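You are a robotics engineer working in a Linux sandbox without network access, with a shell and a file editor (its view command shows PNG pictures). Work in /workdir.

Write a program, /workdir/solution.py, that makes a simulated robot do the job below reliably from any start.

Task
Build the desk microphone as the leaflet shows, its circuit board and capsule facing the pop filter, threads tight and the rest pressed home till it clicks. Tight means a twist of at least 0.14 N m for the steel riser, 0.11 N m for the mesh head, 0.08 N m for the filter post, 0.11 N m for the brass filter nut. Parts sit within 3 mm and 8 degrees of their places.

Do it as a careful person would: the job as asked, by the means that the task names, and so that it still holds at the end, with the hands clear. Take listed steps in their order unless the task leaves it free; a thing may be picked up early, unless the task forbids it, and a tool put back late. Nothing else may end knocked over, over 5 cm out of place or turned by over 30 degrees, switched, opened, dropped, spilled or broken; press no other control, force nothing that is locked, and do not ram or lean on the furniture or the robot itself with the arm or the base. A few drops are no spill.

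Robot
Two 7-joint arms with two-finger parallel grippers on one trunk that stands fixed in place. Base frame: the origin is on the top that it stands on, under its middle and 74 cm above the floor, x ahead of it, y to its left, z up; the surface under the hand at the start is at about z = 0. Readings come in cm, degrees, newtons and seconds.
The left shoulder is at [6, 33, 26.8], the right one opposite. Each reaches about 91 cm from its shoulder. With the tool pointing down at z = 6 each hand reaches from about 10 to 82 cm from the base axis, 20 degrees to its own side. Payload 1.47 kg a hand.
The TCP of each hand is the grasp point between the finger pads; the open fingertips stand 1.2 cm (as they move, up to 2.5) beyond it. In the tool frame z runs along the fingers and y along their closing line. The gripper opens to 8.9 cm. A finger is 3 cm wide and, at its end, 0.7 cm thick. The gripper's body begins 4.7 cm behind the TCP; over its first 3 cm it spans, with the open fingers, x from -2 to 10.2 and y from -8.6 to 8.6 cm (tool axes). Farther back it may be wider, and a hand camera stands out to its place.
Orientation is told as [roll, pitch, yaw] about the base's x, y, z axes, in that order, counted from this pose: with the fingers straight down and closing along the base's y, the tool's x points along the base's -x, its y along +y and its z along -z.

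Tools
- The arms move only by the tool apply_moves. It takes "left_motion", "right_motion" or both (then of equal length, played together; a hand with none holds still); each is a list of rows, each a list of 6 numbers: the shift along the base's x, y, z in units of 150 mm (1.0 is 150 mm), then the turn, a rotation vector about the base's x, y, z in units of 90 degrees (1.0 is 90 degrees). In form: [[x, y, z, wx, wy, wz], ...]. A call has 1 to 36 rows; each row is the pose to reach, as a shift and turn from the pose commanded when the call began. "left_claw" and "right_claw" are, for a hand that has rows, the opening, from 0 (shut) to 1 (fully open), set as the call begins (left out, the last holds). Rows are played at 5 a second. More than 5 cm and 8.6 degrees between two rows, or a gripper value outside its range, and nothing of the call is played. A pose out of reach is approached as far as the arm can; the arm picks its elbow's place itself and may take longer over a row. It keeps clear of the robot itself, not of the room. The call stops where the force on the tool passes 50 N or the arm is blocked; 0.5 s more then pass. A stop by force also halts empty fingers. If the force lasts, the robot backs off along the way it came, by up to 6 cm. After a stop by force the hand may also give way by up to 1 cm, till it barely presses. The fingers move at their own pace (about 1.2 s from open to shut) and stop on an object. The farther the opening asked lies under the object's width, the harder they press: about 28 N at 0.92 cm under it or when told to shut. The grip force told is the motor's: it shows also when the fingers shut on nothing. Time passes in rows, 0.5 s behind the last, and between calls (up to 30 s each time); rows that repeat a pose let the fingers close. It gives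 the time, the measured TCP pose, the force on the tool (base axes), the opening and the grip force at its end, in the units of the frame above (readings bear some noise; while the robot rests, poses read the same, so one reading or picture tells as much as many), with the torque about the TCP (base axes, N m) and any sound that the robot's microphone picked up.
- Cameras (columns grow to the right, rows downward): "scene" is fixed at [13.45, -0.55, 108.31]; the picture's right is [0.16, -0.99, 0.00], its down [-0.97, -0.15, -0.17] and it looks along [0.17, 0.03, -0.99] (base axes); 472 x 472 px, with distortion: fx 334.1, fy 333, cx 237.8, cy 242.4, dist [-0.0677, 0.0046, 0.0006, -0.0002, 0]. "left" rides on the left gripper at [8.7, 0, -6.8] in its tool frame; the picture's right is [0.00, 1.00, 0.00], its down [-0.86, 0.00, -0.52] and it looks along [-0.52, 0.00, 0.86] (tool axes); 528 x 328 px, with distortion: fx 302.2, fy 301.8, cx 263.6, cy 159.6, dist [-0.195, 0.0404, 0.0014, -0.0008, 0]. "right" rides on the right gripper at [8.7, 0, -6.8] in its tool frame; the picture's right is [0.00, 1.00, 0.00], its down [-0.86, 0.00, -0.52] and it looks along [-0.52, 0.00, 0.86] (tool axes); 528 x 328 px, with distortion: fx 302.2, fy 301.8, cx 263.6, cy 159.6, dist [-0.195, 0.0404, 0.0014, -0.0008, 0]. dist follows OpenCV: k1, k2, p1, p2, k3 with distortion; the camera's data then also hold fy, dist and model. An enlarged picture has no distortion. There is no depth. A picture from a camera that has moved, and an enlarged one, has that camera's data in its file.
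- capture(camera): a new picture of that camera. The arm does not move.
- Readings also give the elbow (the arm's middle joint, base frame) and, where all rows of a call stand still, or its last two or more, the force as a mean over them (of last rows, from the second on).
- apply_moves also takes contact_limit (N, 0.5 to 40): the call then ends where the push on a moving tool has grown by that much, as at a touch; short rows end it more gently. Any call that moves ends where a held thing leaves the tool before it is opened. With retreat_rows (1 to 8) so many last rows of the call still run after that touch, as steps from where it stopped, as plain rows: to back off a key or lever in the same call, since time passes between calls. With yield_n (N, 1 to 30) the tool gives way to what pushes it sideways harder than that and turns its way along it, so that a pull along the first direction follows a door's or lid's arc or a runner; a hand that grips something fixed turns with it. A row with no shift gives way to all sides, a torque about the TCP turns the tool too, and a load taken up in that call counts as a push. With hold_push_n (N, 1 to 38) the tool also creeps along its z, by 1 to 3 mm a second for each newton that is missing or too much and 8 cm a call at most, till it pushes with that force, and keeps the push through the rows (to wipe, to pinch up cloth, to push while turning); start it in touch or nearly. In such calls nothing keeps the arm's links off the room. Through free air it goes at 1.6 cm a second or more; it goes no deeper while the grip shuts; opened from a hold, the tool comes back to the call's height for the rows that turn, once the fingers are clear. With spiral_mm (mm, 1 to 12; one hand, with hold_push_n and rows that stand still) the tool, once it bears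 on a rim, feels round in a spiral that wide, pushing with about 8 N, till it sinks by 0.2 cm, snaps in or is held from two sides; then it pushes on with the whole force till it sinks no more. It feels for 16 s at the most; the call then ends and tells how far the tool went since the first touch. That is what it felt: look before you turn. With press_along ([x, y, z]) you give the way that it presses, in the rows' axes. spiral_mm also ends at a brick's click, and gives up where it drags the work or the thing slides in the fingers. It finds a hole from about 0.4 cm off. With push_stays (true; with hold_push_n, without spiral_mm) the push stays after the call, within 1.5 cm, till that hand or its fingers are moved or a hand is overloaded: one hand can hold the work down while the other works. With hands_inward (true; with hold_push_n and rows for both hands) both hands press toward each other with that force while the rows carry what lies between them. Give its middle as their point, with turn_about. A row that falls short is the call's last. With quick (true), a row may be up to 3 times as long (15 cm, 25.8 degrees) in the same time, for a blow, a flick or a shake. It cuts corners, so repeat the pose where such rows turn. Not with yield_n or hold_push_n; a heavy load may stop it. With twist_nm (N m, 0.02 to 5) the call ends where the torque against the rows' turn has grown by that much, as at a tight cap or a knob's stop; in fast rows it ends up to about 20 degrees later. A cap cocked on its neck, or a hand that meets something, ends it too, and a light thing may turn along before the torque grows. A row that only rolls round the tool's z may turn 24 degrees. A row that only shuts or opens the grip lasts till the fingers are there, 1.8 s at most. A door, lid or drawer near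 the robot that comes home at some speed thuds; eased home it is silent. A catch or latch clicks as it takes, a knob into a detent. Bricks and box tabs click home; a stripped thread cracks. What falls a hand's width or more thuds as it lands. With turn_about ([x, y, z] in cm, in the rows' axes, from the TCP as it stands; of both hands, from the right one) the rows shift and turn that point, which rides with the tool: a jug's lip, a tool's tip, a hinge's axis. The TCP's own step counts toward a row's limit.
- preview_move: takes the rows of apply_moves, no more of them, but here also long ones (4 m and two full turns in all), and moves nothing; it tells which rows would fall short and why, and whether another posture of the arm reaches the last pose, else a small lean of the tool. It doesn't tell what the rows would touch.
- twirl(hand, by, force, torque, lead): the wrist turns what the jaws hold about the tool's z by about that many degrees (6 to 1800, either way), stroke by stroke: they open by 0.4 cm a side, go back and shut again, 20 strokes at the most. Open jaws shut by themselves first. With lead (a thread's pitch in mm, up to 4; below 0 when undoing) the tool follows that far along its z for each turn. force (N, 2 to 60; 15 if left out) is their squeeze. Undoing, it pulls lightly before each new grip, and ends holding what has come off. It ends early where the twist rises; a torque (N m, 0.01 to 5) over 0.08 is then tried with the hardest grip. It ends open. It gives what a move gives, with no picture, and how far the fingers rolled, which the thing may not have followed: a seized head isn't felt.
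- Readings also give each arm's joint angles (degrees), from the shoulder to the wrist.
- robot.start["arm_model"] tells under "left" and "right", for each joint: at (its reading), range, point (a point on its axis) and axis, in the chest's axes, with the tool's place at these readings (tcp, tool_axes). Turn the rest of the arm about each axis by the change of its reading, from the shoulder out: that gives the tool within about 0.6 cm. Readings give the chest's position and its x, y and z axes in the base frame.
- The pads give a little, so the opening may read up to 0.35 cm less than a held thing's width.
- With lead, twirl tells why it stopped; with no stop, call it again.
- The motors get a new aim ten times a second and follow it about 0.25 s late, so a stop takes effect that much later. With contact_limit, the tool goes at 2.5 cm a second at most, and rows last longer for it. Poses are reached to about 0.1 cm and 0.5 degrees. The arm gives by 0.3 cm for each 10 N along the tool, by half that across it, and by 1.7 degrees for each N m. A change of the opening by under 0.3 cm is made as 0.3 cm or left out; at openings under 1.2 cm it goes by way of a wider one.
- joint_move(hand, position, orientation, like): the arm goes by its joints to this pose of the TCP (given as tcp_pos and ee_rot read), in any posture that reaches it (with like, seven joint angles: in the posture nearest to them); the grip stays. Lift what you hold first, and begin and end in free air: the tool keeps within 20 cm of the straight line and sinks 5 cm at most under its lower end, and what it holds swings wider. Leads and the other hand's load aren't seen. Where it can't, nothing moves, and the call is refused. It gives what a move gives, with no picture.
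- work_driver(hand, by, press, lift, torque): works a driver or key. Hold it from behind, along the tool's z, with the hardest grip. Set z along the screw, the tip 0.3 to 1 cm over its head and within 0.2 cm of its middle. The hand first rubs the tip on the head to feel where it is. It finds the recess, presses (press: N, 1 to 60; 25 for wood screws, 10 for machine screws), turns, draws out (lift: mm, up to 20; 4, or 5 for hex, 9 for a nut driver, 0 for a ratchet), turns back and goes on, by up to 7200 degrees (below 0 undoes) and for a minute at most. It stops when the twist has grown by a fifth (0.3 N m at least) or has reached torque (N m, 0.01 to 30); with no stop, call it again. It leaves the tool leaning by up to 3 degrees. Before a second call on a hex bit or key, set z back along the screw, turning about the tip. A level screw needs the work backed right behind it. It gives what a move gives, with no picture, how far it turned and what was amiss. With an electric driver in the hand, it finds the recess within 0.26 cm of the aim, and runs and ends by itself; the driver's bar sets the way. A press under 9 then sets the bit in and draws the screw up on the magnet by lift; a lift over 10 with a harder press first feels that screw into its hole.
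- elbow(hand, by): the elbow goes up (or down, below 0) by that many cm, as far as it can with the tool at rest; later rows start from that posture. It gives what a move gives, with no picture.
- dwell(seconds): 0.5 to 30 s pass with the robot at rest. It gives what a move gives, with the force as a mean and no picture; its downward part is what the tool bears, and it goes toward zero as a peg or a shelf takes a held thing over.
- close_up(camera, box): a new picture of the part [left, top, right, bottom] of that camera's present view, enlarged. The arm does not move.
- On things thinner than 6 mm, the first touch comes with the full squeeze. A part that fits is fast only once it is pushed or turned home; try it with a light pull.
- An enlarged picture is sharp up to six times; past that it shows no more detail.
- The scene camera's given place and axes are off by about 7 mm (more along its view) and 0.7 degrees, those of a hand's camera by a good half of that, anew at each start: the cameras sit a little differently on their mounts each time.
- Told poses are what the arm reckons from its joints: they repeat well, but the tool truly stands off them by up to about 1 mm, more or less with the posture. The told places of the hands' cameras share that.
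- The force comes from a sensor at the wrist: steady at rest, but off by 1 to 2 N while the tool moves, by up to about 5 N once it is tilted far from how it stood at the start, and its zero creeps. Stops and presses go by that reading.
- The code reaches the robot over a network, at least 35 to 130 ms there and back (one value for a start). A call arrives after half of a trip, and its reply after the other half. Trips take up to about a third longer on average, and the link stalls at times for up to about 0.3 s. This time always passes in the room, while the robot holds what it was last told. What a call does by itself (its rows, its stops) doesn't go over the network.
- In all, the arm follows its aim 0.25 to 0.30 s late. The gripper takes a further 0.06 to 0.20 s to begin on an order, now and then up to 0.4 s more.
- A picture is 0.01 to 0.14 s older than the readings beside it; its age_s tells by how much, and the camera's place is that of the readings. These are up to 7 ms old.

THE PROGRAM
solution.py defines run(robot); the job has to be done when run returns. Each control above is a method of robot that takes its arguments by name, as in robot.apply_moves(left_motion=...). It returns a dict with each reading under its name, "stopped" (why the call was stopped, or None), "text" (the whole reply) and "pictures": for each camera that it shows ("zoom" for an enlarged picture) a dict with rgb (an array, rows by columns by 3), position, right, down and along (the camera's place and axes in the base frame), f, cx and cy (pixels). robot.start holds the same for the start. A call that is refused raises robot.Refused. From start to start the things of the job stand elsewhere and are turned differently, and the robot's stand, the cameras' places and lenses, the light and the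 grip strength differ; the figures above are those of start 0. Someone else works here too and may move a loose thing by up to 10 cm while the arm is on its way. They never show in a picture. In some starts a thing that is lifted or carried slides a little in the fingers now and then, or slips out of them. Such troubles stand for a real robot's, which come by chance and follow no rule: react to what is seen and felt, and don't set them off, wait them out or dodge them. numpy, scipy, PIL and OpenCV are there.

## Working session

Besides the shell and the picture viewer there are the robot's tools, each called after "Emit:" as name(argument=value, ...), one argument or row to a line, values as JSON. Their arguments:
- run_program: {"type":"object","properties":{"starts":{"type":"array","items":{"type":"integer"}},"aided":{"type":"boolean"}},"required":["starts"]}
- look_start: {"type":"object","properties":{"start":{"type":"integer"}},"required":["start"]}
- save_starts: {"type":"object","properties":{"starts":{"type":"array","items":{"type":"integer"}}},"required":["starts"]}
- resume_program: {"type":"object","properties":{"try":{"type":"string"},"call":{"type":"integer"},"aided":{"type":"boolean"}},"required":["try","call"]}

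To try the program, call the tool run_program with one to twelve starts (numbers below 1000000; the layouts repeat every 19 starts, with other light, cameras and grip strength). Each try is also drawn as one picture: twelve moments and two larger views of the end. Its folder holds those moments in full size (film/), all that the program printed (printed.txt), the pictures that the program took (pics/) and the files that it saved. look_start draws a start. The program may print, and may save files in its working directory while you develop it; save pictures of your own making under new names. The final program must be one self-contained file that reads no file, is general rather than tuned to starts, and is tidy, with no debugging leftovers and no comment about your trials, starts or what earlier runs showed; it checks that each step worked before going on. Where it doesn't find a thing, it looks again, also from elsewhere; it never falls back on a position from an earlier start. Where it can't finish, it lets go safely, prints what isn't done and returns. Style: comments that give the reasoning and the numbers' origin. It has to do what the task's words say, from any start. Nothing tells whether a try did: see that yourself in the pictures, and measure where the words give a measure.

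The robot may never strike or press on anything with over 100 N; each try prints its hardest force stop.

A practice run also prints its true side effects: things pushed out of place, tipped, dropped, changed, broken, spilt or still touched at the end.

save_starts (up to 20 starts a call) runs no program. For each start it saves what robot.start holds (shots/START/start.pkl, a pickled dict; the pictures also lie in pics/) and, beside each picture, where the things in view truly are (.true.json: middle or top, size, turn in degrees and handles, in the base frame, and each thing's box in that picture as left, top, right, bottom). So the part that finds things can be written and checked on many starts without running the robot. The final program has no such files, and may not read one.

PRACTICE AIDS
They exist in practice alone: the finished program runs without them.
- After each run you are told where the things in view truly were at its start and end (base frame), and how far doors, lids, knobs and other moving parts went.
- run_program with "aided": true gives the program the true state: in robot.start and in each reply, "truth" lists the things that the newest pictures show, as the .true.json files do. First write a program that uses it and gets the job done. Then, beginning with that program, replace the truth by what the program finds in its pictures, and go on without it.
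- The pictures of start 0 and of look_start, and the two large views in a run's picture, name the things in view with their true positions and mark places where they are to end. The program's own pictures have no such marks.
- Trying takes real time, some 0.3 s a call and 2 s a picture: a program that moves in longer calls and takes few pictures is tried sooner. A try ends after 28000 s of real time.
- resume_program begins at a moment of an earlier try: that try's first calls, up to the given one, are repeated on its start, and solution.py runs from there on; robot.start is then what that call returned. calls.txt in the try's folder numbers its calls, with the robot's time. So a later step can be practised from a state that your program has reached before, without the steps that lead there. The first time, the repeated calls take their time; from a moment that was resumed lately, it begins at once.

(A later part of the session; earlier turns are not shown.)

```bash
cd /workdir && cat dev.py | head -70; cat src/c_parts.py
```

```text
import pickle,glob,numpy as np,cv2
from PIL import Image
np.set_printoptions(precision=3,suppress=True,linewidth=170)
def data(run):
    D=pickle.load(open(run+'/data.pkl','rb'))
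    for d in D: d['z']['rgb']=cv2.imdecode(d['z']['rgb'],1)
    return D
def sheet(ims,cols,scale=1,out='/tmp/m.png',gamma=0.7,labels=None):
    ims=[np.array(i) for i in ims]
    ims=[cv2.resize((255*(i/255.)**gamma).astype(np.uint8),None,fx=scale,fy=scale,interpolation=cv2.INTER_AREA if scale<1 else cv2.INTER_CUBIC) for i in ims]
    h=max(i.shape[0] for i in ims); w=max(i.shape[1] for i in ims)
    W=np.zeros((h*((len(ims)+cols-1)//cols),w*cols,3),np.uint8)
    for k,i in enumerate(ims):
        if i.ndim==2: i=np.dstack([i]*3)
        if labels: i=cv2.putText(np.ascontiguousarray(i),str(labels[k]),(2,11),0,.4,(255,255,0),1)
        W[k//cols*h:k//cols*h+i.shape[0],k%cols*w:k%cols*w+i.shape[1]]=i
    Image.fromarray(W).save(out)
def src(*names):
    import glob
    return ''.join(open(f).read() for n in names for f in sorted(glob.glob(f'/workdir/src/{n}_*.py')))
def views(run):
    return pickle.load(open(f'/workdir/runs/{run}/views.pkl','rb'))
LOADER='''
def mkview(d):
    v=View(dict(rgb=cv2.imdecode(d['jpg'],1),f=d['f'][0],fy=d['f'][1],cx=d['c'][0],cy=d['c'][1],dist=d['dist']),d['T']@d['mount'])
    v.blocked=v.cover(finger_solids(d['opening']),d['T'],0.01*v.focal[0]); return v
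def draw(v,solids,T,im=None,col=(255,0,0),others=()):
    im=v.rgb.copy() if im is None else im
    p,_=edges_of(solids,v,others)[1](T)
    for u in v.project(p).round().astype(int): cv2.circle(im,tuple(u.tolist()),1,col,-1) if abs(u).max()<5000 else 0
    return im
'''
# ======================================================================================
# The kit. All sizes were measured in enlarged pictures of the parts. A part's z is its
# axis as built in, and its origin is the middle of its underside.
# ======================================================================================
POST_XY = (7.8, 5.62)       # the small stud, from the big one, in the foot's axes
FACING_X = rot(Y, 90)       # lays a disc's axis along x

SOLIDS = {
    'foot': [Prism(rounded([(-3.5, -2.8, 2.7), (7.5, -3.0, 2.5), (8.0, 5.5, 2.0), (-3.1, 2.8, 3.1)]),
                   0.35, 1.4),
             Lathe([(0, 1.4), (0.5, 1.5), (0.5, 2.6), (0.4, 2.7), (0, 2.7)], unseen=(1, 2)),
             Lathe([(0, 1.4), (0.3, 1.5), (0.3, 2.32), (0.23, 2.4), (0, 2.4)], pose([*POST_XY, 0]),
                   unseen=(1, 2))],
    'riser': [Lathe([(0.6, 0), (1.1, 0), (1.1, 4), (0.6, 4), (0.6, 4.85), (0.45, 5), (0, 5), (0, 1.3),
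                     (0.5, 1.3), (0.5, 0.1)], unseen=(8, 9))],
    'mount': [Lathe([(0, 0), (2.89, 0), (2.89, 1.48), (2.6, 1.48), (2.3, 1.0), (2.3, 2.49), (1.98, 2.49),
                     (1.98, 1.6), (0, 1.6)], unseen=(4,))],
    'frame': [Lathe([(0, 0), (1.8, 0), (1.95, 0.15), (1.95, 2), (1.7, 2), (1.7, 2.35), (1.57, 2.5), (0, 2.5)]),
              box((-0.4, 0.4), (1.1, 1.58), (2.5, 6.6)), box((-0.4, 0.4), (-1.58, -1.1), (2.5, 6.6))],
    'board': [box((-0.08, 0.08), (-1.3, 1.3), (0, 4)), box((-0.79, 0.79), (-0.79, 0.79), (0, 0.7)),
              box((-0.63, 0.63), (-0.55, 0.55), (0.7, 0.95)), box((-0.34, 0.34), (-0.59, 0.59), (2.35, 3.7))],
    'sleeve': [Lathe([(1.73, 0), (2.04, 0), (2.04, 5), (1.73, 5)])],
    'deck': [Lathe([(0, 0), (1.7, 0), (1.7, 0.4), (2, 0.4), (2, 0.7), (1.65, 0.7), (1.65, 1.83), (1.5, 2),
                    (0.3, 2), (0.3, 2.7), (0.22, 2.8), (0, 2.8)], unseen=(2, 8, 9))],
    'capsule': [Lathe([(0.39, 0), (0.9, 0), (0.9, 0.91), (0, 0.91), (0, 0.8), (0.31, 0.8), (0.31, 0.1)],
                      unseen=(5, 6)),
                Lathe([(0, -0.46), (1.28, -0.46), (1.37, -0.37), (1.37, 0.37), (1.28, 0.46), (0, 0.46)],
                      pose([0, 0, 2.45], FACING_X))],
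    'ring': [Lathe([(1.69, 0), (2.1, 0), (2.1, 0.6), (1.69, 0.6)])],
    'head': [Lathe([(1.72, 0), (2.03, 0), (2.03, 0.91), (2.03, 4.79), (1.93, 5.19), (1.34, 5.5), (0, 5.5),
                    (0, 5.1), (1.72, 4.9)], unseen=(8,))],
    'post': [Lathe([(0, 0), (1.38, 0), (1.38, 1.05), (0.65, 1.05), (0.65, 12.15), (0.25, 12.15), (0.25, 14.33),
                    (0.18, 14.4), (0, 14.4)], unseen=(6,))],
    'filter': [box((-1.09, 1.09), (-7.8, 1.1), (0, 1)),
               Lathe([(0, -0.05), (2.8, -0.05), (2.8, -0.3), (3.33, -0.3), (3.33, 0.3), (2.8, 0.3), (2.8, 0.05),
                      (0, 0.05)], pose([0, -5.62, 4.38], FACING_X)),
               Lathe([(0.3, 0.9), (0.31, 0.9), (0.31, 1)], unseen=(0, 1))],
    'nut': [Lathe([(0.27, 0), (0.8, 0), (0.8, 0.37), (1.04, 0.37), (1.04, 1.4), (0.27, 1.4)], unseen=(2,))],
}
ORDER = list(SOLIDS)        # as the leaflet's steps 1 to 13

# Parts that aren't round, with the turns about their own z in which they can lie.
ROLLS = {'foot': (), 'frame': range(0, 180, 30), 'board': (0, 90), 'capsule': (0,), 'filter': (0, 180)}
PERIOD = {'frame': 180, 'board': 180, 'capsule': 180}       # these look the same after half a turn
SPIN = 10                                                   # round parts are tried in turns this far apart
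EITHER_END = ('sleeve', 'ring')                             # plain tubes: either end may be up

# A coloured part's hue (see Colours), and the least share of its outline that shows it.
HUES = {'mount': ('red', 0.01), 'board': ('green', 0.15), 'sleeve': ('blue', 0.15), 'deck': ('orange', 0.2),
        'capsule': ('yellow', 0.03), 'ring': ('red', 0.12), 'nut': ('yellow', 0.1)}


class Part:
    """A part of the kit: its shape, the ways in which it can rest, and where it was last seen."""

    def __init__(self, name):
        self.name, self.solids = name, SOLIDS[name]
        self.T = None           # its pose; None while it is missing
        self.merit = 0.0        # how well a picture showed it there
        self.last_seen = 40 * X     # where to begin looking for it; None once it has been sought in vain
        self.shunned = []       # the (hand, pose) of grips on it that have failed
        self.upsets = 0         # how often taking it was given up since something had moved
        self.corners = np.vstack([apply(s.place, s.corners()) for s in self.solids] + [np.zeros(3)])    # the foot has pads
        low, high = self.corners.min(0), self.corners.max(0)
        self.middle, self.size, self.height = (low + high) / 2, np.linalg.norm(high - low), high[2]
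        grid = np.mgrid[tuple(slice(a + 0.01, b, 0.12) for a, b in zip(low, high))].reshape(3, -1).T
        filled = grid[np.any([s.contains(apply(inv(s.place), grid)) for s in self.solids], 0)]
        self.balance = filled.mean(0)
        self.points = np.vstack([apply(s.place, s.surface()) for s in self.solids] + [filled])
        # One of them in each 0.5 cm cube stands for it when the hand's room is checked.
        self.cloud = self.points[np.unique(np.floor(self.points / 0.5), axis=0, return_index=True)[1]]
        self.rests = [np.eye(3)] + [R for roll in ROLLS.get(name, (0,)) for R in self.rests_at(roll)]

    def rests_at(self, roll):
        """It can rest on each side of its convex outline that has its balance point above it."""
        turn = rot(Z, roll)
        hull = cv2.convexHull((self.corners @ turn.T)[:, ::2].astype(np.float32))[:, 0]
        balance = (turn @ self.balance)[::2]
        for a, b in zip(hull, np.roll(hull, -1, 0)):
            along = unit(b - a)
            tilt = np.degrees(np.arctan2(along[1], along[0])) % 360
            rise = abs((balance - a) @ (along[::-1] * [1, -1]))
            # It has to stand a tip of 4 degrees; of 10 if it is upside down, where it could fall any way.
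            steady = min((balance - a) @ along, (b - balance) @ along) > (0.07 if tilt < 179 else 0.17) * rise
            if steady and 5 < tilt < (170 if self.name in EITHER_END else 180.5) and (tilt < 179 or roll == 0):
                yield rot(Y, tilt) @ turn

    def resting(self, R, at):
        """Its pose when it rests, turned by R, with its middle above the point at."""
        p = at - R @ self.middle
        return pose([p[0], p[1], at[2] - (self.corners @ R[2]).min()], R)

    def righted(self, T):
        """A plain tube that is upside down counts as upright."""
        return T @ pose(self.height * Z, rot(X, 180)) if self.name in EITHER_END and T[2, 2] < -0.5 else T

    def centre(self, T=None):
        return apply(self.T if T is None else T, self.middle)

    def tilt(self):
        return angle_between(self.T[:3, 2], Z)

    def spins(self):
        """The turns about its own axis that leave it as it was."""
        step = PERIOD.get(self.name, 360 if self.name in ROLLS else SPIN)
        return [pose(R=rot(Z, angle)) for angle in range(0, 360, step)]

    def lose(self, near=None):
        self.last_seen, self.T = self.centre() if near is None else near, None
```

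```bash
cd /workdir && cat src/m_build.py
```

```text
# ======================================================================================
# Building a part in.
# ======================================================================================
def measure_foot(bench, hand):
    """Measures the foot anew by its plate: it may have been moved, or have turned with a thread."""
    view, foot = hand.view(), bench.foot
    sight = edges_of(foot.solids[:1], view, placed(foot.solids[1:], foot.T))
    T = settle(sight, foot.T, (X, Y), 1.5, Z, 6)
    T, support = fit_edges([sight], T, freedom([0.5 * X, 0.5 * Y], [3 * Z]))
    if support < 0.2:       # a true fit has 0.4 or more
        hand.rise(HIGH + 4 - hand.height)
        bench.look(hand)
        raise Moved("the foot isn't where it was")
    foot.T = T
    return support


def measure_held(hand, within=np.inf):
    """Measures how the part sits in the fingers, or just its stretch within so many cm of its axis.
    They fix it along y, but it can slide and swivel between them."""
    part, held = hand.load.part, hand.T @ hand.load.G
    view = hand.view(apply(held, part.corners[np.hypot(*part.corners.T[:2]) < within]), 1.3)
    view.blocked[:] = False
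    held = hand.T @ hand.load.G
    sight = edges_of(part.solids, view, placed(finger_solids(hand.opening)[::4], hand.T))
    x, y, z = hand.T[:3, :3].T
    depth = part.height + (held[2, 3] - hand.height) + tip_reach(hand.opening)      # of its top between the fingers
    slide, swivel = (np.clip(depth - 0.3, 0.1, 3.6), 10) if within == np.inf else (0.1, 0)      # a stretch shows neither
    fits = []
    for slid in np.arange(0, slide, 0.35):
        T = settle(sight, shifted(held, slid * z), (x, 0.3 * y), 0.8, y, swivel)
        shifts = [0.3 * x, 0.1 * y, (0.2 if slid or not swivel else 0.05) * z]
        T, support = fit_edges([sight], T, freedom(shifts, [0.3 * swivel * y], lever=(T - hand.T)[:3, 3] @ x * x))
        # A shift along the line of sight hardly shows, so the fit that needs the least change is preferred.
        fits.append((support - 0.05 * bool(slid) - 0.5 * abs((part.centre(T) - part.centre(held)) @ x), support, T))
    _, support, T = max(fits, key=lambda fit: fit[0])
    if support < 0.2:       # a true fit has 0.33 or more
        raise Setback(f"the {part.name} doesn't sit in the fingers as it should")
    hand.load = hand.load._replace(G=inv(hand.T) @ T)
    return support


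def measure_target(bench, hand, step):
    """Measures the top of what the part goes onto, and returns the foot's pose that goes with it."""
    foot = bench.foot
    target = [solid for solid in foot.solids[1:] if np.linalg.norm(solid.place[:2, 3] - step.xy) < 1
              and apply(solid.place, solid.corners())[:, 2].max() > step.rim - 5.6]
    if hand.load.part.name == 'nut':
        del target[1:]      # only the post: the filter droops till the nut holds it
    others = placed([solid for solid in foot.solids if solid not in target], foot.T)
    corners = np.vstack([apply(foot.T @ solid.place, solid.corners()) for solid in target])
    sight = edges_of(target, hand.view(corners[corners[:, 2] > step.rim - 5.6], 1.0), others)
    T = settle(sight, foot.T, (X, Y), 0.6)
    return fit_edges([sight], T, freedom([0.3 * X, 0.3 * Y], [2 * Z] * (hand.load.part.name == 'board')))


def measure_seated(bench, hand, part, turns=(0,), droop=0):
    """Looks for a part on its seat, turned by one of these angles. Returns by how much it is, or None if it isn't there."""
    foot, step = bench.foot, STEPS[part.name]
    seats = [foot.T @ pose([*step.xy, step.home], rot(Z, turn) @ rot(X, droop)) for turn in turns]
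    view = hand.view(np.vstack([apply(T, part.corners) for T in seats]), 0.8)
    sight = edges_of(part.solids, view, placed(foot.solids, foot.T))
    unsure = freedom([0.2 * X, 0.2 * Y, 0.02 * droop * Z], [2 * Z * (part.name in ROLLS)], turn=0.5 + 0.1 * droop)
    fits = [fit_edges([sight], settle(sight, T, (X, Y), 0.4, Z, 3 * (len(turns) > 1)), unsure) for T in seats]
    T, support = max(fits, key=lambda fit: fit[1])
    print('seated', part.name, round(support, 2))
    return wrap(heading(T[:3, 0]) - bench.foot_yaw()) if support > 0.2 else None


def aim(bench, hand, step, goal):
    """Brings the held part right over its seat, and tells whether it got there without touching anything."""
    spin = inv(bench.foot.T @ pose([*step.xy, step.home])) @ goal[1] @ hand.load.G

    def hover(foot, back=0.0):
        T = foot @ pose([*step.xy, step.rim + 0.8], spin[:3, :3]) @ pose(-back * Y)
        T = pose(T[:3, 3], align(T[:3, 2], Z) @ T[:3, :3]) @ inv(hand.load.G)
        return not hand.follow(way(hand.T, T, 0.5) + [T], contact_limit=5)

    measure_foot(bench, hand)
    measure_held(hand)
    if hand.load.part.name == 'filter':     # its arm hides the stud; drawn back, it shows the hole right beside it
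        if not hover(bench.foot.T, 1.7):
            return False
        measure_held(hand, 2.0)
    T, support = measure_target(bench, hand, step)
    return hover(T if support > 0.15 else bench.foot.T)


def insert(hand, step, zero):
    """Lowers the part till it sits, and tells whether it does. Where it stops short, it is pushed
    lightly, and then felt round with. Its height is known to about 0.1 cm."""
    def short():
        return (hand.T @ hand.load.G)[2, 3] - step.sits

    over = hand.T
    allowed = min(0.25, 0.4 * (step.rim - step.sits))       # the deck's rim is only 0.27 cm over its seat
    for k in range(7):
        if not hand.rise(-short() - 0.6, step=0.15, contact_limit=3):
            return False        # there is nothing under it
        before = short()
        hand.push(4.5)
        stuck = short() > max(allowed, before - 0.2)
        if stuck and hand.load.part.name == 'filter':       # the spiral's 8 N would swivel it in the jaws
            hand.follow(through(hand.T, over, shifted(over, 0.18 * level(yaw_of(over) + 120 * k + 60 * (k > 2)))))
            continue
        if stuck:
            hand.push(8, spiral_mm=3)
            allowed = 0.5 if 'two sides' in hand.stopped else 0.25      # it may have slid in the fingers unseen
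        if short() < allowed:
            hand.ease(zero, (1, 1, 0))
            return short() > -0.5 and np.linalg.norm((hand.T - over)[:2, 3]) < 0.6      # else it is beside its seat
        hand.ease(zero)
    return False


def press(hand, zero):
    """Presses the part till it clicks, which takes about 20 N, and tells whether it did. The arm's give turns up to
    half of a push sideways, which would cock the part; so each small step also gives way to the force from the side."""
    for _ in range(30):
        push = hand.force - zero
        if 'snap' in hand.sounds or push[2] > 34:
            break
        hand.nudge(push * GIVE * [1, 1, 0] - 0.15 * Z)
    for share in (0.4, 0.6, 1.0):
        hand.ease(zero, (1, 1, share))
    return 'snap' in hand.sounds


def snap_in(hand, zero):
    """Presses the held part home. One that is cocked drops straight when it is let go, and is then pressed again."""
    load, hand.load, level_grip = hand.load, None, hand.T
    clicked = press(hand, zero)
    if not clicked:
        hand.jaws(load.width + 0.8)
        hand.go(level_grip)
        hand.jaws(0)
        if abs(hand.opening - load.width) > 0.4:
            load.part.lose(hand.T[:3, 3])
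            let_go(hand, load, 1.6)
            raise Setback(f'the {load.part.name} has sprung off its seat')
        clicked = press(hand, zero)
    hand.load = load._replace(width=hand.opening)
    return clicked


def seat(bench, hand, goal):
    """Sets the held part onto its seat, and presses it home if it has a catch."""
    part = hand.load.part
    for _ in range(3):
        aimed = aim(bench, hand, STEPS[part.name], goal)
        hand.rest_a_moment()
        over, zero, hand.sounds = hand.T, hand.force, ''
        if aimed and insert(hand, STEPS[part.name], zero) and (part.name not in SNAPS or snap_in(hand, zero)):
            return hand.ease(zero)
        hand.follow(way(hand.T, over, 0.5) + through(over, at_height(over, goal[0][2, 3]), goal[0]))
    raise Setback(f"the {part.name} doesn't go in")


class Wrench:
    """The hand at work on a thread: it turns the part through a window of yaws, lets go, and turns back."""

    def __init__(self, hand, window):
        self.hand, self.window, self.part, self.width = hand, window, hand.load.part, hand.load.width
        self.step, self.thread = STEPS[self.part.name], THREADS[self.part.name]
        self.axis, self.first = (hand.T @ hand.load.G)[:3, 3], yaw_of(hand.T)
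        self.total, self.slack = 0.0, 0.0       # degrees turned; the twist that is read with the jaws open
        self.taken_at = 0.0                     # where in the window the jaws were shut; None while they are open
        hand.load = None

    def used(self):
        """How far through the window the hand has come."""
        return wrap(self.first - yaw_of(self.hand.T) - self.window / 2) + self.window / 2

    def rolled(self, T, by, pace):
        """The poses that turn T clockwise about the thread's axis, by up to pace degrees a row."""
        count = int(np.ceil(abs(by) / pace))
        return [turned(T, rot(Z, -by * (k + 1) / count), self.axis) for k in range(count)]

    def roll(self, by, pace, **options):
        """Returns whether a limit among the options ended the turn."""
        poses = self.rolled(self.hand.T, by, pace)
        return self.hand.follow(poses + poses[-1:], **options)

    def release(self):
        if self.taken_at is not None:
            self.total, self.taken_at = self.total + self.used() - self.taken_at, None
            self.hand.jaws(self.width + 1.0)

    def regrip(self, at=0.0):
        """Takes hold anew, so far into the window."""
        hand, step = self.hand, self.step
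        self.release()
        if hand.opening > self.width + 1.3:
            hand.jaws(self.width + 1.0)
        height = step.sits - (step.sits - step.home) * np.clip(self.total / self.thread.turn, 0, 1)
        centred = pose([*self.axis[:2], height + step.tips + tip_reach(self.width)], tool_axes(yaw_of(hand.T)))
        poses = way(hand.T, centred, 1.0) + self.rolled(centred, at - self.used(), 22)     # such long rows may only roll
        hand.follow(poses + poses[-1:] * 3)
        force, self.slack = hand.force, hand.torque[2]
        hand.jaws(0)
        self.taken_at = self.used()
        if abs(hand.opening - self.width) > 0.4:
            self.release()
            raise Setback(f'the {self.part.name} has fallen off its thread')
        self.axis[:2] += ((hand.force - force) * GIVE)[:2]      # the jaws have found the true axis

    def run_down(self, until):
        """Turns till the thread seats, and tells whether it does before so many degrees have been turned in all.
        A stop comes some 0.3 s late, so the first stroke and those near the seat are slow."""
        while self.total < until - 5:
            stroke = min(self.window - self.used(), until - self.total)
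            fast = 0 < self.total < 0.85 * self.thread.turn - stroke
            if self.roll(stroke, 20 if fast else 6, hold_push_n=3, twist_nm=0.15 if fast else 0.05) \
                    and self.draw_up(0.05, 20) > 0.04:
                return True
            self.regrip()
        return False

    def draw_up(self, goal, limit):
        """Turns in small steps, by limit at most, till the thread bears this twist; returns the most that it bore.
        The twist is read at rest, since a turning thread gives short peaks that are far higher."""
        self.regrip()
        twist = most = 0.0
        while twist < goal and limit > 0:
            by = np.clip((goal + 0.01 - twist) / self.thread.rate, 1, 4)
            if self.used() + by > self.window + 2:
                self.regrip()
            self.hand.nudge(yaw=-by)
            twist, limit = self.hand.torque[2] - self.slack, limit - by
            most = max(most, twist)
        return most

    def back_off(self, by):
        while by > 5:
            stroke = min(by, self.window)
            self.regrip(stroke)
            self.roll(-stroke, 8)
            by -= stroke

    def tighten(self):
        """Runs the thread down and draws it up; returns the twist that it bore."""
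        twist = self.draw_up(self.thread.goal, 60) if self.run_down(1.6 * self.thread.turn) else 0.0
        self.release()
        print(self.part.name, 'turned', round(self.total), 'twist', round(twist, 3))
        return twist

    def lift_off(self, by):
        self.release()
        self.hand.rise(self.part.height - self.step.tips + by, step=1.0)


def filter_error(bench, hand):
    """By how many degrees the filter is turned from its place, going by a picture from over the nut."""
    hand.jaws(7.2)
    measure_foot(bench, hand)
    error = measure_seated(bench, hand, next(part for part in bench.seats if part.name == 'filter'), range(-35, 21, 5))
    if error is None:
        raise GiveUp("the filter can't be made out under its nut")
    return error


def square_filter(bench, hand, error, goal):
    """Turns the filter to the goal (degrees off its place), by shutting the jaws on its disc there.
    The open jaws take in a disc that is 15 degrees off; one that is farther off is pushed along."""
    over_nut, things = hand.T, bench.things(hand, [part for part in bench.seats if part.name == 'filter'])
    for half in sorted((90, -90), key=lambda half: abs(wrap(bench.foot_yaw() + half - yaw_of(over_nut)))):
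        first, last = (bench.foot.T @ pose([*POST_XY, 0], rot(Z, turn)) @ pose([0, -5.0, 20.7], tool_axes(half))
                       for turn in (error - np.clip(error - goal, -15, 15), goal))
        poses = through(over_nut, at_height(first, hand.height), first, last)
        if is_clear([over_nut] + poses, hand_shape(6.0), things, -0.5) and hand.can_follow(poses):
            hand.jaws(6.0)
            if not hand.follow(poses, contact_limit=6):
                hand.jaws(0)
                hand.rest_a_moment()
                hand.jaws(3.0)
            return hand.follow(through(hand.T, at_height(hand.T, over_nut[2, 3]), over_nut))
    return None


def fasten_filter(bench, wrench):
    """The nut drags the filter round as it comes down, so that is squared a third of a turn before the nut seats.
    It can't be done later: a nut that has been drawn up would undo the post's thread and not its own."""
    hand, thread = wrench.hand, wrench.thread
    seated = wrench.run_down(thread.turn - 120)
    for tries_left in (3, 2, 1, 0):
        wrench.lift_off(6)
        error = filter_error(bench, hand)
        if not tries_left or (seated and abs(error - 0.5) < 2.2):
            break
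        if seated:
            wrench.back_off(120)
            wrench.lift_off(6)
        square_filter(bench, hand, error, 1.2)      # the nut takes about that much back
        wrench.regrip()
        seated = wrench.run_down(1.6 * thread.turn)
    wrench.regrip()
    twist = wrench.tighten()
    wrench.lift_off(6)
    error = filter_error(bench, hand)
    if error < -3:      # the nut has drawn the post further in, which can spare 8 degrees and still be tight
        square_filter(bench, hand, error, min(error + 8, -1))
        error = filter_error(bench, hand)
    if abs(error) > 4.4:        # which puts its middle 3 mm off
        print(f'Not done: the filter stands {error:.0f} degrees askew.')
    return twist


def screw_in(bench, hand, goal):
    load = hand.load
    wrench = Wrench(hand, SPIN * (len(goal) - 2))
    twist = fasten_filter(bench, wrench) if load.part.name == 'nut' else wrench.tighten()
    if twist < wrench.thread.tight + 0.01:
        raise GiveUp(f"the {load.part.name} doesn't get tight")
    if load.part.name != 'nut':
        wrench.lift_off(1)


def build_in(bench, hand):
    part = hand.load.part
    goal = carry(bench, hand, seat_goals)
    seat(bench, hand, goal)
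    part.lose(hand.T[:3, 3])        # unless it proves to be built in
    if part.name in THREADS:
        screw_in(bench, hand, goal)
    else:
        let_go(hand, hand.load, 1.0)
        turns, droop = (range(-20, 21, 5), 11) if part.name == 'filter' else ((0,), 0)      # it droops till the nut holds it
        if part.name not in SNAPS and measure_seated(bench, hand, part, turns, droop) is None:
            raise Setback(f"the {part.name} hasn't stayed on its seat")
    bench.built_in(part)
```

```bash
cd /workdir && cat src/h_hand.py src/k_plan.py
```

```text
# ======================================================================================
# One hand: its moves, its readings and its camera.
# ======================================================================================
GIVE = np.array([0.025, 0.025, 0.05])       # cm that the arm gives for each N, across the upright tool and along it


class Setback(Exception):
    """Something didn't go as planned. The step is begun again from what is then seen."""


class Moved(Setback):
    """A part isn't where it was; the plan itself was sound."""


class NoWay(Setback):
    """A held part can't be brought to where it should go."""


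class GiveUp(Exception):
    """The job can't be finished."""


# A held part, its pose in the tool's axes, the jaws' opening on it, and its axes if it is put down again.
Load = namedtuple('Load', 'part G width R')


class Hand:
    def __init__(self, robot, side):
        self.robot, self.side = robot, side
        self.outward = 1 if side == 'left' else -1
        self.chain = Chain(robot.start['arm_model'][side],
                           pose(robot.start['chest position'], np.array(robot.start['chest axes']).T))
        self.lens = View(robot.start['pictures'][side], pose())
        self.mount, self.cast = None, None      # see calibrate
        self.bias = np.zeros(3)
        self.load, self.parked = None, False
        self.sounds, self.stopped = '', ''      # what has been heard, and why the last move ended early
        self.read(robot.start)
        # Parked, the arm stretches out and back. That turns its shoulder and elbow away from the other arm's work.
        self.rest = self.stance(125, 50)

    def read(self, reply):
        told = {key[len(self.side) + 1:]: value for key, value in reply.items() if key.startswith(self.side)}
        self.T = pose(told['tcp_pos'] + self.bias,
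                      Rotation.from_euler('xyz', told['ee_rot'], degrees=True).as_matrix() @ TOOL_DOWN)
        self.q, self.opening = np.array(told['joint angles'], float), told['width']
        self.force, self.torque = np.array(told['contact_force'], float), np.array(told['torque'], float)
        self.sounds += ' '.join(line for line in reply['text'].split('\n') if line.startswith('heard'))

    def check_hold(self):
        """The jaws are told to shut all the time, so they close in when a part gets away."""
        load = self.load
        if self.opening > load.width - 0.3 and 'left the tool' not in self.stopped:
            return
        self.read(self.robot.dwell(seconds=1.5))
        if self.opening < 0.15:
            self.load = None
            load.part.lose(self.T[:3, 3])
            raise Setback(f'the {load.part.name} slipped out of the fingers')
        if self.opening < load.width - 0.3:
            self.load = load._replace(width=self.opening)
            raise Setback(f'the {load.part.name} has shifted in the fingers')

    @property
    def height(self):
        return self.T[2, 3]

    # ---- moves
    def follow(self, poses, opening=None, **options):
        """Plays the poses as rows. Returns whether a limit among the options ended them early."""
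        self.parked = False
        poses = list(poses) or [self.T]
        if opening is not None:
            options[self.side + '_claw'] = float(np.clip(opening / FULL_OPENING, 0, 1))
        while poses:
            # A call's turns are told from its first pose, so they have to stay under half a turn.
            turning = np.cumsum([apart(A, B)[1] for A, B in zip([self.T] + poses, poses[:36])])
            count = max(1, int((turning < 165).sum()))
            self.call('apply_moves', **self.rows(poses[:count]), **options)
            if 'left the tool' in self.stopped:     # check_hold has found nothing amiss, so go on
                poses = poses[np.argmin([sum(apart(self.T, T)) for T in poses[:count]]):]
                continue
            goal, poses = poses[count - 1], poses[count:]
            if self.stopped and 'blocked' not in self.stopped and {'contact_limit', 'twist_nm', 'hold_push_n'} & set(options):
                return True
            shift, turn = apart(self.T, goal)
            if self.stopped or turn > 5 or (shift > 1.5 and 'hold_push_n' not in options):
                raise Setback(f"the {self.side} arm didn't get to where it was sent")
        return False

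    def rows(self, poses):
        rows, turn = [], np.zeros(3)
        for T in poses:
            short = rotvec(T[:3, :3] @ self.T[:3, :3].T)
            turn = min(short, short - 360 * unit(short), key=lambda each: np.linalg.norm(each - turn))   # past half a turn
            rows.append(np.r_[(T[:3, 3] - self.T[:3, 3]) / 15, turn / 90].round(5).tolist())
        return {self.side + '_motion': rows}

    def nudge(self, shift=(0, 0, 0), yaw=0.0):
        """A small step from the commanded pose, which under load is not where the tool is; then a short rest."""
        self.call('apply_moves', **{self.side + '_motion': [[*(np.array(shift) / 15).tolist(), 0, 0, yaw / 90]] * 3})

    def can_follow(self, poses):
        """Asks the robot whether its own body and joints allow this way."""
        poses = [self.T] + poses
        while len(poses) > 37:      # the pose that is missed the least is left out, till they fit into one call
            flat = np.array([(T[:3] * [10, 10, 10, 1]).ravel() for T in poses])
            steps, skips = (np.linalg.norm(flat[k:] - flat[:-k], axis=1) for k in (1, 2))
            del poses[1 + np.argmin(steps[1:] + steps[:-1] - 0.9 * skips)]
        try:
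            return 'would fall short' not in self.robot.preview_move(**self.rows(poses[1:]))['text']
        except self.robot.Refused:
            return False

    def call(self, control, **arguments):
        try:
            reply = getattr(self.robot, control)(**arguments)
        except self.robot.Refused as refusal:
            raise Setback(f'a move of the {self.side} arm was refused ({refusal})') from None
        self.read(reply)
        self.stopped = reply['stopped'] or ''
        if self.load:
            self.check_hold()

    def go(self, T, opening=None, step=3.0, **options):
        return self.follow(way(self.T, T, step), opening, **options)

    def rise(self, by, step=3.0, **options):
        return self.go(shifted(self.T, by * Z), step=step, **options)

    def rest_a_moment(self):
        """The readings of a tool at rest are means, and free of the errors that moving brings."""
        self.call('dwell', seconds=0.6)

    def jaws(self, opening):
        self.follow([self.T], opening)

    def push(self, force, **options):
        self.follow([self.T] * 6, hold_push_n=force, **options)

    def ease(self, zero, ways=(1, 1, 1)):
        """Lets the arm's spring go slack in these directions; zero is the force read in free air."""
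        self.nudge((self.force - zero) * GIVE * ways)

    def jump(self, T, q):
        """To the pose T by the joints, in the posture q. Only for an empty hand, high over the bench."""
        for bearing in (55, 10):        # the robot finds no way where the straight line leads over its shoulder
            with suppress(Setback):
                return self.by_joints(T, q)
            self.by_joints(*self.stance(bearing))
        return self.by_joints(T, q)

    def by_joints(self, T, q):
        self.parked = False
        angles = Rotation.from_matrix(T[:3, :3] @ TOOL_DOWN).as_euler('xyz', degrees=True)
        self.call('joint_move', hand=self.side, position=T[:3, 3].tolist(), orientation=angles.tolist(), like=q.tolist())
        if apart(self.T, T)[0] > 1.5:
            raise Setback(f"the {self.side} arm didn't get to where it was sent")

    def stance(self, bearing, reach=36):
        """A high pose with the arm swung outward by so many degrees and the wrist unwound, and its posture."""
        bearing *= self.outward
        T = pose(self.chain.shoulder + reach * level(bearing) + 14 * Z, tool_axes(bearing + 180))
        return T, self.postures(T)[0]

    def strain(self, points):
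        """A cost for working at these points: the arm does best from 28 to 48 cm off its shoulder."""
        span = np.linalg.norm((points - self.chain.shoulder)[..., :2], axis=-1)
        return 0.02 * (np.abs(span - 38) - 10).clip(min=0) ** 2

    def postures(self, T):
        """The elbow-up postures that reach T, those far from the joints' limits first."""
        base = -self.outward * heading(T[:3, 3] - self.chain.shoulder)
        wrist = wrap(-180 + self.outward * yaw_of(T) + base)
        wrists = [wrist] + [wrist - 360 * np.sign(wrist)] * int(abs(wrist) > 150)
        found = [self.chain.solve(T, [base, -20, 0, 130, 0, 80, q7], 0.5, 60) for q7 in wrists]
        return sorted((q for q in found if q is not None and self.chain.margin(q) > JOINT_MARGIN),
                      key=lambda q: -self.chain.margin(q))

    # ---- pictures
    def wide(self):
        return self.robot.capture(camera=self.side)['pictures'][self.side]

    def enlarged(self, points, margin):
        """An enlarged picture of these points (given in the camera's axes) and a margin round them."""
        pixels = self.lens.project(points)
        low, high = pixels.min(0), pixels.max(0)
        half = (high - low) / 2 + margin * self.lens.scale(np.mean(points, 0))
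        half = np.array([WIDTH, HEIGHT]) / 2 * np.clip(max(2 * half / [WIDTH, HEIGHT]), 1 / 6, 1)     # sharp up to 6 times
        middle = np.clip((low + high) / 2, half, [WIDTH, HEIGHT] - half)
        frame = np.r_[middle - half, middle + half].round().astype(int).tolist()
        return self.robot.close_up(camera=self.side, box=frame)['pictures']['zoom']

    def view(self, points=None, margin=1.0):
        """A new picture, wide or enlarged round the points."""
        picture = self.wide() if points is None else self.enlarged(apply(inv(self.T @ self.mount), points), margin)
        axes = Rotation.from_matrix(np.array([picture[key] for key in ('right', 'down', 'along')]).T).as_matrix()
        # The camera's told place is steadier than the TCP's reading, so the tool's pose is taken from it.
        T = pose(picture['position'], axes) @ inv(TOLD_MOUNT)
        self.bias += 0.3 * (T - self.T)[:3, 3]
        self.T = T
        view = View(picture, T @ self.mount)
        view.blocked = view.cover(finger_solids(self.opening), T, 0.01 * view.focal[0])
        if self.load:
            view.blocked |= view.cover(self.load.part.solids, T @ self.load.G, 5)
        return view

    def calibrate(self):
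        """Works out the camera's true place from the fingers, seen open and shut against the bench."""
        self.jaws(FULL_OPENING)
        mount, pictures = rough_mount(self.wide()), []
        for state, side in (('open', (1, 1, 1)), ('open', (1, -1, 1)), ('shut', None)):
            ends = np.reshape(FINGER_EDGES[state], (-1, 3))
            if state == 'shut':
                self.follow([self.T] * 2, 0)
            points = ends * side if side else np.vstack([ends, ends * [1, -1, 1]])
            pictures.append((self.enlarged(apply(inv(mount), points), 0.6), state))
        self.jaws(FULL_OPENING)
        self.mount, support = exact_mount(pictures, mount)
        self.cast = colour_cast(self.view())
        return support > 0.6


# ======================================================================================
# The leaflet's steps, and how each part is held and carried.
# ======================================================================================
# Heights are those of the part's underside over the bench, and were felt with the part in the hand.
#   home: built in;  sits: gone in, before it is pressed or screwed;  rim: the top of what it goes onto;
#   sight: from here the camera sees that top under the part;
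#   width: of the part between the jaws;  tips: the fingertips' height over its underside.
# A part that snaps is held just over a shoulder: the fingers slide at about the force that it takes.
Step = namedtuple('Step', 'xy home sits rim sight width tips')
MAIN = (0, 0)
STEPS = {
    'riser': Step(MAIN, 1.6, 2.15, 2.7, 5.3, 2.2, 1.5),
    'mount': Step(MAIN, 5.62, 5.75, 6.6, 10.8, 4.6, 1.6),
    'frame': Step(MAIN, 7.27, 7.38, 8.11, 13.6, 3.2, 2.7),
    'board': Step(MAIN, 9.77, 9.77, 13.87, 16.9, 1.6, 0.2),
    'sleeve': Step(MAIN, 9.27, 9.27, 13.87, 18.9, 4.04, 2.5),
    'deck': Step(MAIN, 13.87, 14.0, 14.27, 19.3, 3.28, 0.85),
    'capsule': Step(MAIN, 15.87, 16.0, 16.67, 19.7, 0.9, 1.2),
    'ring': Step(MAIN, 14.57, 14.57, 19.7, 21.2, 4.16, 0.12),
    'head': Step(MAIN, 15.17, 15.5, 19.7, 22.2, 4.0, 2.5),
    'post': Step(POST_XY, 1.6, 1.95, 2.4, 6.8, 1.35, 9.9),
    'filter': Step(POST_XY, 13.75, 13.75, 16.0, 21.5, 0.56, 3.9),
    'nut': Step(POST_XY, 14.9, 15.4, 16.0, 18.7, 2.0, 0.55),
}
SNAPS = ('mount', 'frame', 'deck', 'capsule')       # the other plain parts have no catch, and lie home by their weight

# turn: degrees till it seats;  stroke: the longest one;  rate: N m for each degree from there on (all felt by hand);
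# tight: the task's twist;  goal: the twist aimed at, half as much again, which is about what the fingers can bear.
Thread = namedtuple('Thread', 'turn stroke rate tight goal')
THREADS = {'riser': Thread(1060, 150, 0.01, 0.14, 0.2), 'head': Thread(1060, 150, 0.02, 0.11, 0.18),
           'post': Thread(1060, 150, 0.01, 0.08, 0.18), 'nut': Thread(2160, 60, 0.015, 0.11, 0.16)}

# Where a part that is out of upright is taken to be turned: a stretch of even width near its balance point.
WAISTS = {'riser': (0, 0, 2.6), 'mount': (0, 0, 0.9), 'frame': (0, 0, 1.25), 'board': (0, 0, 2.8),
          'sleeve': (0, 0, 2.5), 'deck': (0, 0, 1.2), 'capsule': (0, 0, 2.45), 'ring': (0, 0, 0.3),
          'head': (0, 0, 3.0), 'post': (0, 0, 5.0), 'filter': (0, -5.62, 4.38), 'nut': (0, 0, 0.9)}
STEEPEST = 66           # degrees of the tool's pitch on the bench; at 68 its cable guard touches
LEAST_SLACK = 0.8       # cm by which the jaws are at least wider than a part as they pass it

# A way to take a part: the tool's pose, the opening on the part, the part's axes when it is put down again.
Grip = namedtuple('Grip', 'T width R merit')


def hold_of(name):
    """The tool's pose in a part's axes when it is held from above to be built in. The jaws lie on the
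    frame's rails, and on the faces of the board, the capsule and the filter (there near its balance point)."""
    step = STEPS[name]
    return pose([0, -4.83 * (name == 'filter'), step.tips + tip_reach(step.width)],
                tool_axes(-90 * (name in ('board', 'capsule', 'filter'))))


def building_grips(part):
    return [Grip(part.T @ spin @ hold_of(part.name), STEPS[part.name].width, part.T[:3, :3], 0) for spin in part.spins()]


def side_grip(part, point, R, turn=0, drop=0.0):
    """The grip with the tool's axes R on this point of a part that is then pitched by turn; None if there is none.
    The point comes as far inside the pads as it can with the fingertips off the bench, both when the part is
    taken and when it is let go, so high over the bench as drop."""
    pitch = rot(R[:, 1], turn)
    after = part.resting(pitch @ part.T[:3, :3], drop * Z)
    aside, deep = (a.ravel() for a in np.mgrid[-1.3:1.31:0.1, 0.1:1.55:0.05])
    merit = np.minimum(np.minimum(deep, 1.55 - np.abs(aside)), 1.0) + 0.02 * (deep - np.abs(aside))
    for axes, height in ((R, point[2]), (pitch @ R, apply(after @ inv(part.T), point)[2])):
        merit[height - axes[2, 0] * aside + axes[2, 2] * deep - 1.55 * abs(axes[2, 0]) < 0.1] = 0
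    best = merit.argmax()
    local = (apply(part.T, part.points) - point) @ R + [aside[best], 0, -deep[best]]
    across = local[(np.abs(local[:, 0]) < 1.55) & (local[:, 2] < 0) & (local[:, 2] > -4), 1]
    if merit[best] < 0.1 or len(across) == 0 or np.ptp(across) > FULL_OPENING - LEAST_SLACK - 0.2:
        return None
    width = np.ptp(across)
    T = pose(point + R @ [-aside[best], across.min() + width / 2, deep[best] - tip_reach(width)], R)
    if gap(T, hand_shape(width + LEAST_SLACK), balls(apply(part.T, part.cloud), 0)) < 0.1:
        return None
    return Grip(T, width, after[:3, :3], 3 * merit[best])


def turning_grips(part):
    """The hand leans toward the part's top as it takes it, and the other way as it puts it down upright.
    A part that is upside down gets as far as lying, and is then taken again."""
    tilt, grips = part.tilt(), []
    point = apply(part.T, WAISTS[part.name])
    point[2] += 0.25 * (point[2] < 0.8)         # the rim of a flat disc is held in its upper half
    tops = range(0, 360, 30) if tilt > 175 else [heading(part.T[:3, 2])]
    if part.name in EITHER_END:
        tops = [tops[0], tops[0] + 180]
    ways = {(np.clip(round(tilt) - pitch, 0, 35), STEEPEST, 0.0) for pitch in (45, 60, STEEPEST)}
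    if part.height < 1.5 and tilt > 70:         # so flat that it is let go just over the bench, and tips the rest of the way
        ways = [(12, STEEPEST, 0.6), (20, STEEPEST, 0.8)] if tilt > 175 else [(10, 60, 0.4), (20, 52, 0.4)]
    for top in tops:
        for lean, pitch, drop in ways:
            turn = min(tilt, lean + pitch)
            grip = side_grip(part, point, tool_axes(top + 180, -lean), turn, drop)
            if grip:
                grips.append(grip._replace(merit=grip.merit - 0.05 * (tilt - turn) - 0.01 * (turn - lean)))
    return grips


def shifting_grips(part):
    """Any way to take a part just to put it down elsewhere: also by its ends, or with the hand leaning."""
    if part.tilt() < 5:
        step = STEPS[part.name]
        holds = [part.T @ spin @ hold_of(part.name) for spin in part.spins()]
        places = [(T[:3, 3] * [1, 1, 0] + Z * min(step.tips + 0.9, part.height - 0.2), yaw_of(T) + half)
                  for T in holds for half in (0, 180)[:1 + (part.name == 'filter')]]
    else:
        waist, top = apply(part.T, WAISTS[part.name]), heading(part.T[:3, 2])
        places = [(waist, top), (waist, top + 180), (part.centre(), top + 90), (part.centre(), top - 90)]
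    grips = [(side_grip(part, point, tool_axes(yaw, pitch)), abs(pitch) / 20 + (k > 1 and part.tilt() > 5))
             for k, (point, yaw) in enumerate(places) for pitch in (0, -20, 20, -35, 40)]
    return [grip._replace(merit=-cost) for grip, cost in grips if grip]


def next_grips(part):
    return building_grips(part) if part.tilt() < 5 else turning_grips(part)


def seat_goals(bench, hand, load):
    """The ways to build the held part in, best first. Each is a list of the tool's poses: for sighting
    the target, at home, and along the stroke of a thread."""
    part, step = load.part, STEPS[load.part.name]
    beneath = [built for built in bench.seats if STEPS[built.name].xy == step.xy and built.name != 'filter']
    things = bench.things(hand, [part, bench.foot] + beneath)
    shape = hand_shape(step.width + 1.0)
    # The filter is squared later on, so it may go on askew where the wrist is at its limit.
    spins = [pose(R=rot(Z, angle)) for angle in (0, 12, -12)] if part.name == 'filter' else part.spins()
    homes = [bench.foot.T @ pose([*step.xy, step.home]) @ spin @ inv(load.G) for spin in spins]
    sights = [shifted(T, Z * (step.sight - step.home)) for T in homes]
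    rooms = np.array([gap(T, shape, things) for T in homes])
    longest = THREADS[part.name].stroke // SPIN if part.name in THREADS else 0
    options = []
    for k in np.flatnonzero(rooms > 0.1):
        if is_clear(way(sights[k], homes[k]), shape, things, 0.0):
            for steps in {longest, longest * 2 // 3, longest // 2, longest // 3}:
                stroke = np.arange(k, k - steps - 1, -1) % len(homes)       # clockwise, seen from above
                if rooms[stroke].min() > 0.1:
                    merit = min(rooms[stroke].min(), 2.5) + 0.3 * steps - 3 * (part.name == 'filter' and k > 0)
                    options.append((merit, [sights[k]] + [homes[i] for i in stroke]))
    return [poses for _, poses in sorted(options, key=lambda option: -option[0])]


def bench_goals(bench, hand, load):
    """The ways to put the held part down, on free spots from which it can be taken further."""
    part, things = load.part, bench.things(hand, [load.part])
    low = things[things[:, 2] < 25]
    spots = np.mgrid[20:57:3.0, -45:46:3.0, 0:1].reshape(3, -1).T
    free = ((cdist(spots[:, :2], low[:, :2]) - low[:, 3]).min(1) - part.size / 2).clip(max=7)
    # The spot should suit this arm, and the one that is to take the part on to the foot.
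    onward = np.array([each.strain(spots) + each.strain(bench.foot.T[:3, 3]) for each in bench.hands])
    cost = (hand.strain(spots) + onward.min(0) - free + 0.05 * np.linalg.norm(spots - part.centre(), axis=1)
            + 0.3 * (22 - np.linalg.norm(spots - bench.foot.centre(), axis=1)).clip(min=0))
    shape, tried = hand_shape(load.width + 1.6), []

    def suits(rest, builder):
        T, trial = rest @ inv(load.G), copy.copy(part)
        trial.T = part.righted(rest)
        return gap(T, shape, things) > 1.0 and hand.postures(T) and any(
            gap(then.T, hand_shape(then.width + 1.6), things) > 1.0 and builder.postures(then.T) for then in next_grips(trial))

    for k in np.argsort(cost):
        if free[k] < 1.5 or len(tried) >= 12 or any(np.linalg.norm(spots[k] - spot) < 6 for spot in tried):
            continue
        tried.append(spots[k])
        # A hand that leans far keeps clear of its joints' limits when it points across the arm.
        outward = heading(spots[k] - hand.chain.shoulder)
        rests = sorted((part.resting(rot(Z, yaw) @ load.R, spots[k]) for yaw in range(0, 360, 20)),
                       key=lambda rest: abs(abs(wrap(yaw_of(rest @ inv(load.G)) - outward)) - 80))
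        for rest in islice((rest for rest in rests if suits(rest, bench.hands[onward[:, k].argmin()])), 6):
            yield [shifted(rest, 2.5 * Z) @ inv(load.G), rest @ inv(load.G)]


def routes(bench, chain, start, end, out, long_way):
    """Ways from start to end, bent aside by out where those are in tight places. The hand is upright while it
    travels. Those come first that stay low till they are beside the foot, since a fall from there does no harm."""
    lifts = (4, 8, 13, 19, 26, 33)[int(max(angle_between(T[:3, 2], -Z) for T in (start, end)) > 10):]
    climbs = [(lift, True) for lift in lifts if lift < 14 and start[2, 3] + lift < end[2, 3] - 4]
    for lift, stay_low in climbs + [(lift, False) for lift in lifts]:
        A = shifted(start, Z * lift + out * roomward(chain, start))
        B = shifted(end, Z * max(2, A[2, 3] - end[2, 3]) + out * roomward(chain, end))
        corners = [upright(B), B, shifted(end, 2 * Z), end]
        if stay_low:
            line = np.linspace(B[:3, 3], A[:3, 3], 40)
            beside = next((p for p in line if np.linalg.norm((p - bench.foot.centre())[:2]) > 15), line[-1])
            corners[:0] = [pose([*beside[:2], T[2, 3]], corners[0][:3, :3]) for T in (A, B)]
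        travel = round_column(chain, [upright(A)] + way(upright(A), corners[0], long_way=long_way))
        yield through(shifted(start, 2 * Z), A, upright(A)) + travel + through(*corners)


def carry_ways(bench, hand, q, start, load, goals, effort=40):
    """Clear ways from start to the goals, each with its goal."""
    things = bench.things(hand, [load.part])
    shape, shoulder = hand_shape(load.width, load), hand.chain.shoulder
    lifted = shifted(start, 2 * Z)
    for goal in goals:
        end = goal[0]
        yaw = wrap(yaw_of(end) - yaw_of(start))
        swing = wrap(heading(end[:3, 3] - shoulder) - heading(start[:3, 3] - shoulder))
        for long_way in (False, True):
            wrist = q[6] + hand.outward * (yaw - 360 * np.sign(yaw) * long_way - swing - np.array([0, SPIN * (len(goal) - 2)]))
            if np.abs(wrist).max() > 180:
                continue
            for out in (0, 10):
                ways = routes(bench, hand.chain, start, end, out, long_way)
                for poses in islice((poses for poses in ways if is_clear([lifted] + poses, shape, things)), 2):
                    if traced(hand.chain, q, poses + goal[1:], things) is not None:
                        yield way(start, lifted, 1.0) + poses, goal
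                        break
            effort -= 1
        if effort <= 0:
            return


# back: from the grip to where the hand last looks;  descent: from a high pose, taken in the posture q, down to there;
# approach: from there to the grip;  onward: the ways in which the part can then be carried, as carry_ways gives them
Plan = namedtuple('Plan', 'part grips hand grip opening back descent q approach onward')


def approaches(part, grip):
    """The part is looked at once more from 7 cm back: with the tool upright, or else leaning as it will grip."""
    top = apply(part.T, part.corners)[:, 2].max()
    back = Z * max(7, top + 4.5 - grip.T[2, 3])
    yield back, upright(shifted(grip.T, back))
    if angle_between(grip.T[:3, 2], -Z) > 10:
        for back in (grip.T[:3, 2] * back[2] / grip.T[2, 2], back):
            yield back, shifted(grip.T, back)


def plan_taking(bench, part, grips, goals, wary=25):
    """The hand and the grip with which a part can be taken and brought to one of the goals; None if none can.
    Grips within so many degrees as wary of one that has failed are left out."""
    options, candidates = [], grips(part)
    for hand in bench.hands:
        things = bench.things(hand, [part])
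        burden = (0.3 * (hand.strain(part.centre()) + hand.strain(bench.foot.T[:3, 3]))
                  + 1.5 * sum(hand is other for other, _ in part.shunned))
        for grip in candidates:
            room = gap(grip.T, hand_shape(grip.width + LEAST_SLACK), things)
            if room > 0.15 and not any(hand is other and alike(grip.T, T, 1, wary) for other, T in part.shunned):
                for q in hand.postures(grip.T):
                    merit = min(room, 2.5) + grip.merit - burden - 0.004 * abs(q[6]) - 0.05 * max(0, 25 - hand.chain.margin(q))
                    options.append((merit, hand, things, grip, room, q))
    failures = dict.fromkeys(bench.hands, 0)
    for _, hand, things, grip, room, q in sorted(options, key=lambda option: -option[0]):
        opening = min(grip.width + np.clip(2 * room, LEAST_SLACK, 1.8), FULL_OPENING)
        shape, load = hand_shape(opening), Load(part, inv(grip.T) @ part.T, grip.width, grip.R)
        for back, eye in approaches(part, grip) if failures[hand] < 4 else ():
            rise = through(grip.T, shifted(grip.T, back), eye)
            q_eye = traced(hand.chain, q, rise, things) if is_clear([grip.T] + rise, shape, things, 0.0) else None
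            higher = q_eye is not None and next(ways_up(hand.chain, q_eye, eye, shape, things), None)
            if higher:
                if any(carry_ways(bench, hand, q, grip.T, load, goals(bench, hand, load), 14)):
                    return Plan(part, grips, hand, grip, opening, back, ([eye] + higher[0])[::-1], higher[1],
                                rise[::-1] + [grip.T], carry_ways(bench, hand, q, grip.T, load, goals(bench, hand, load)))
                failures[hand] += 1
                break
    return None
```

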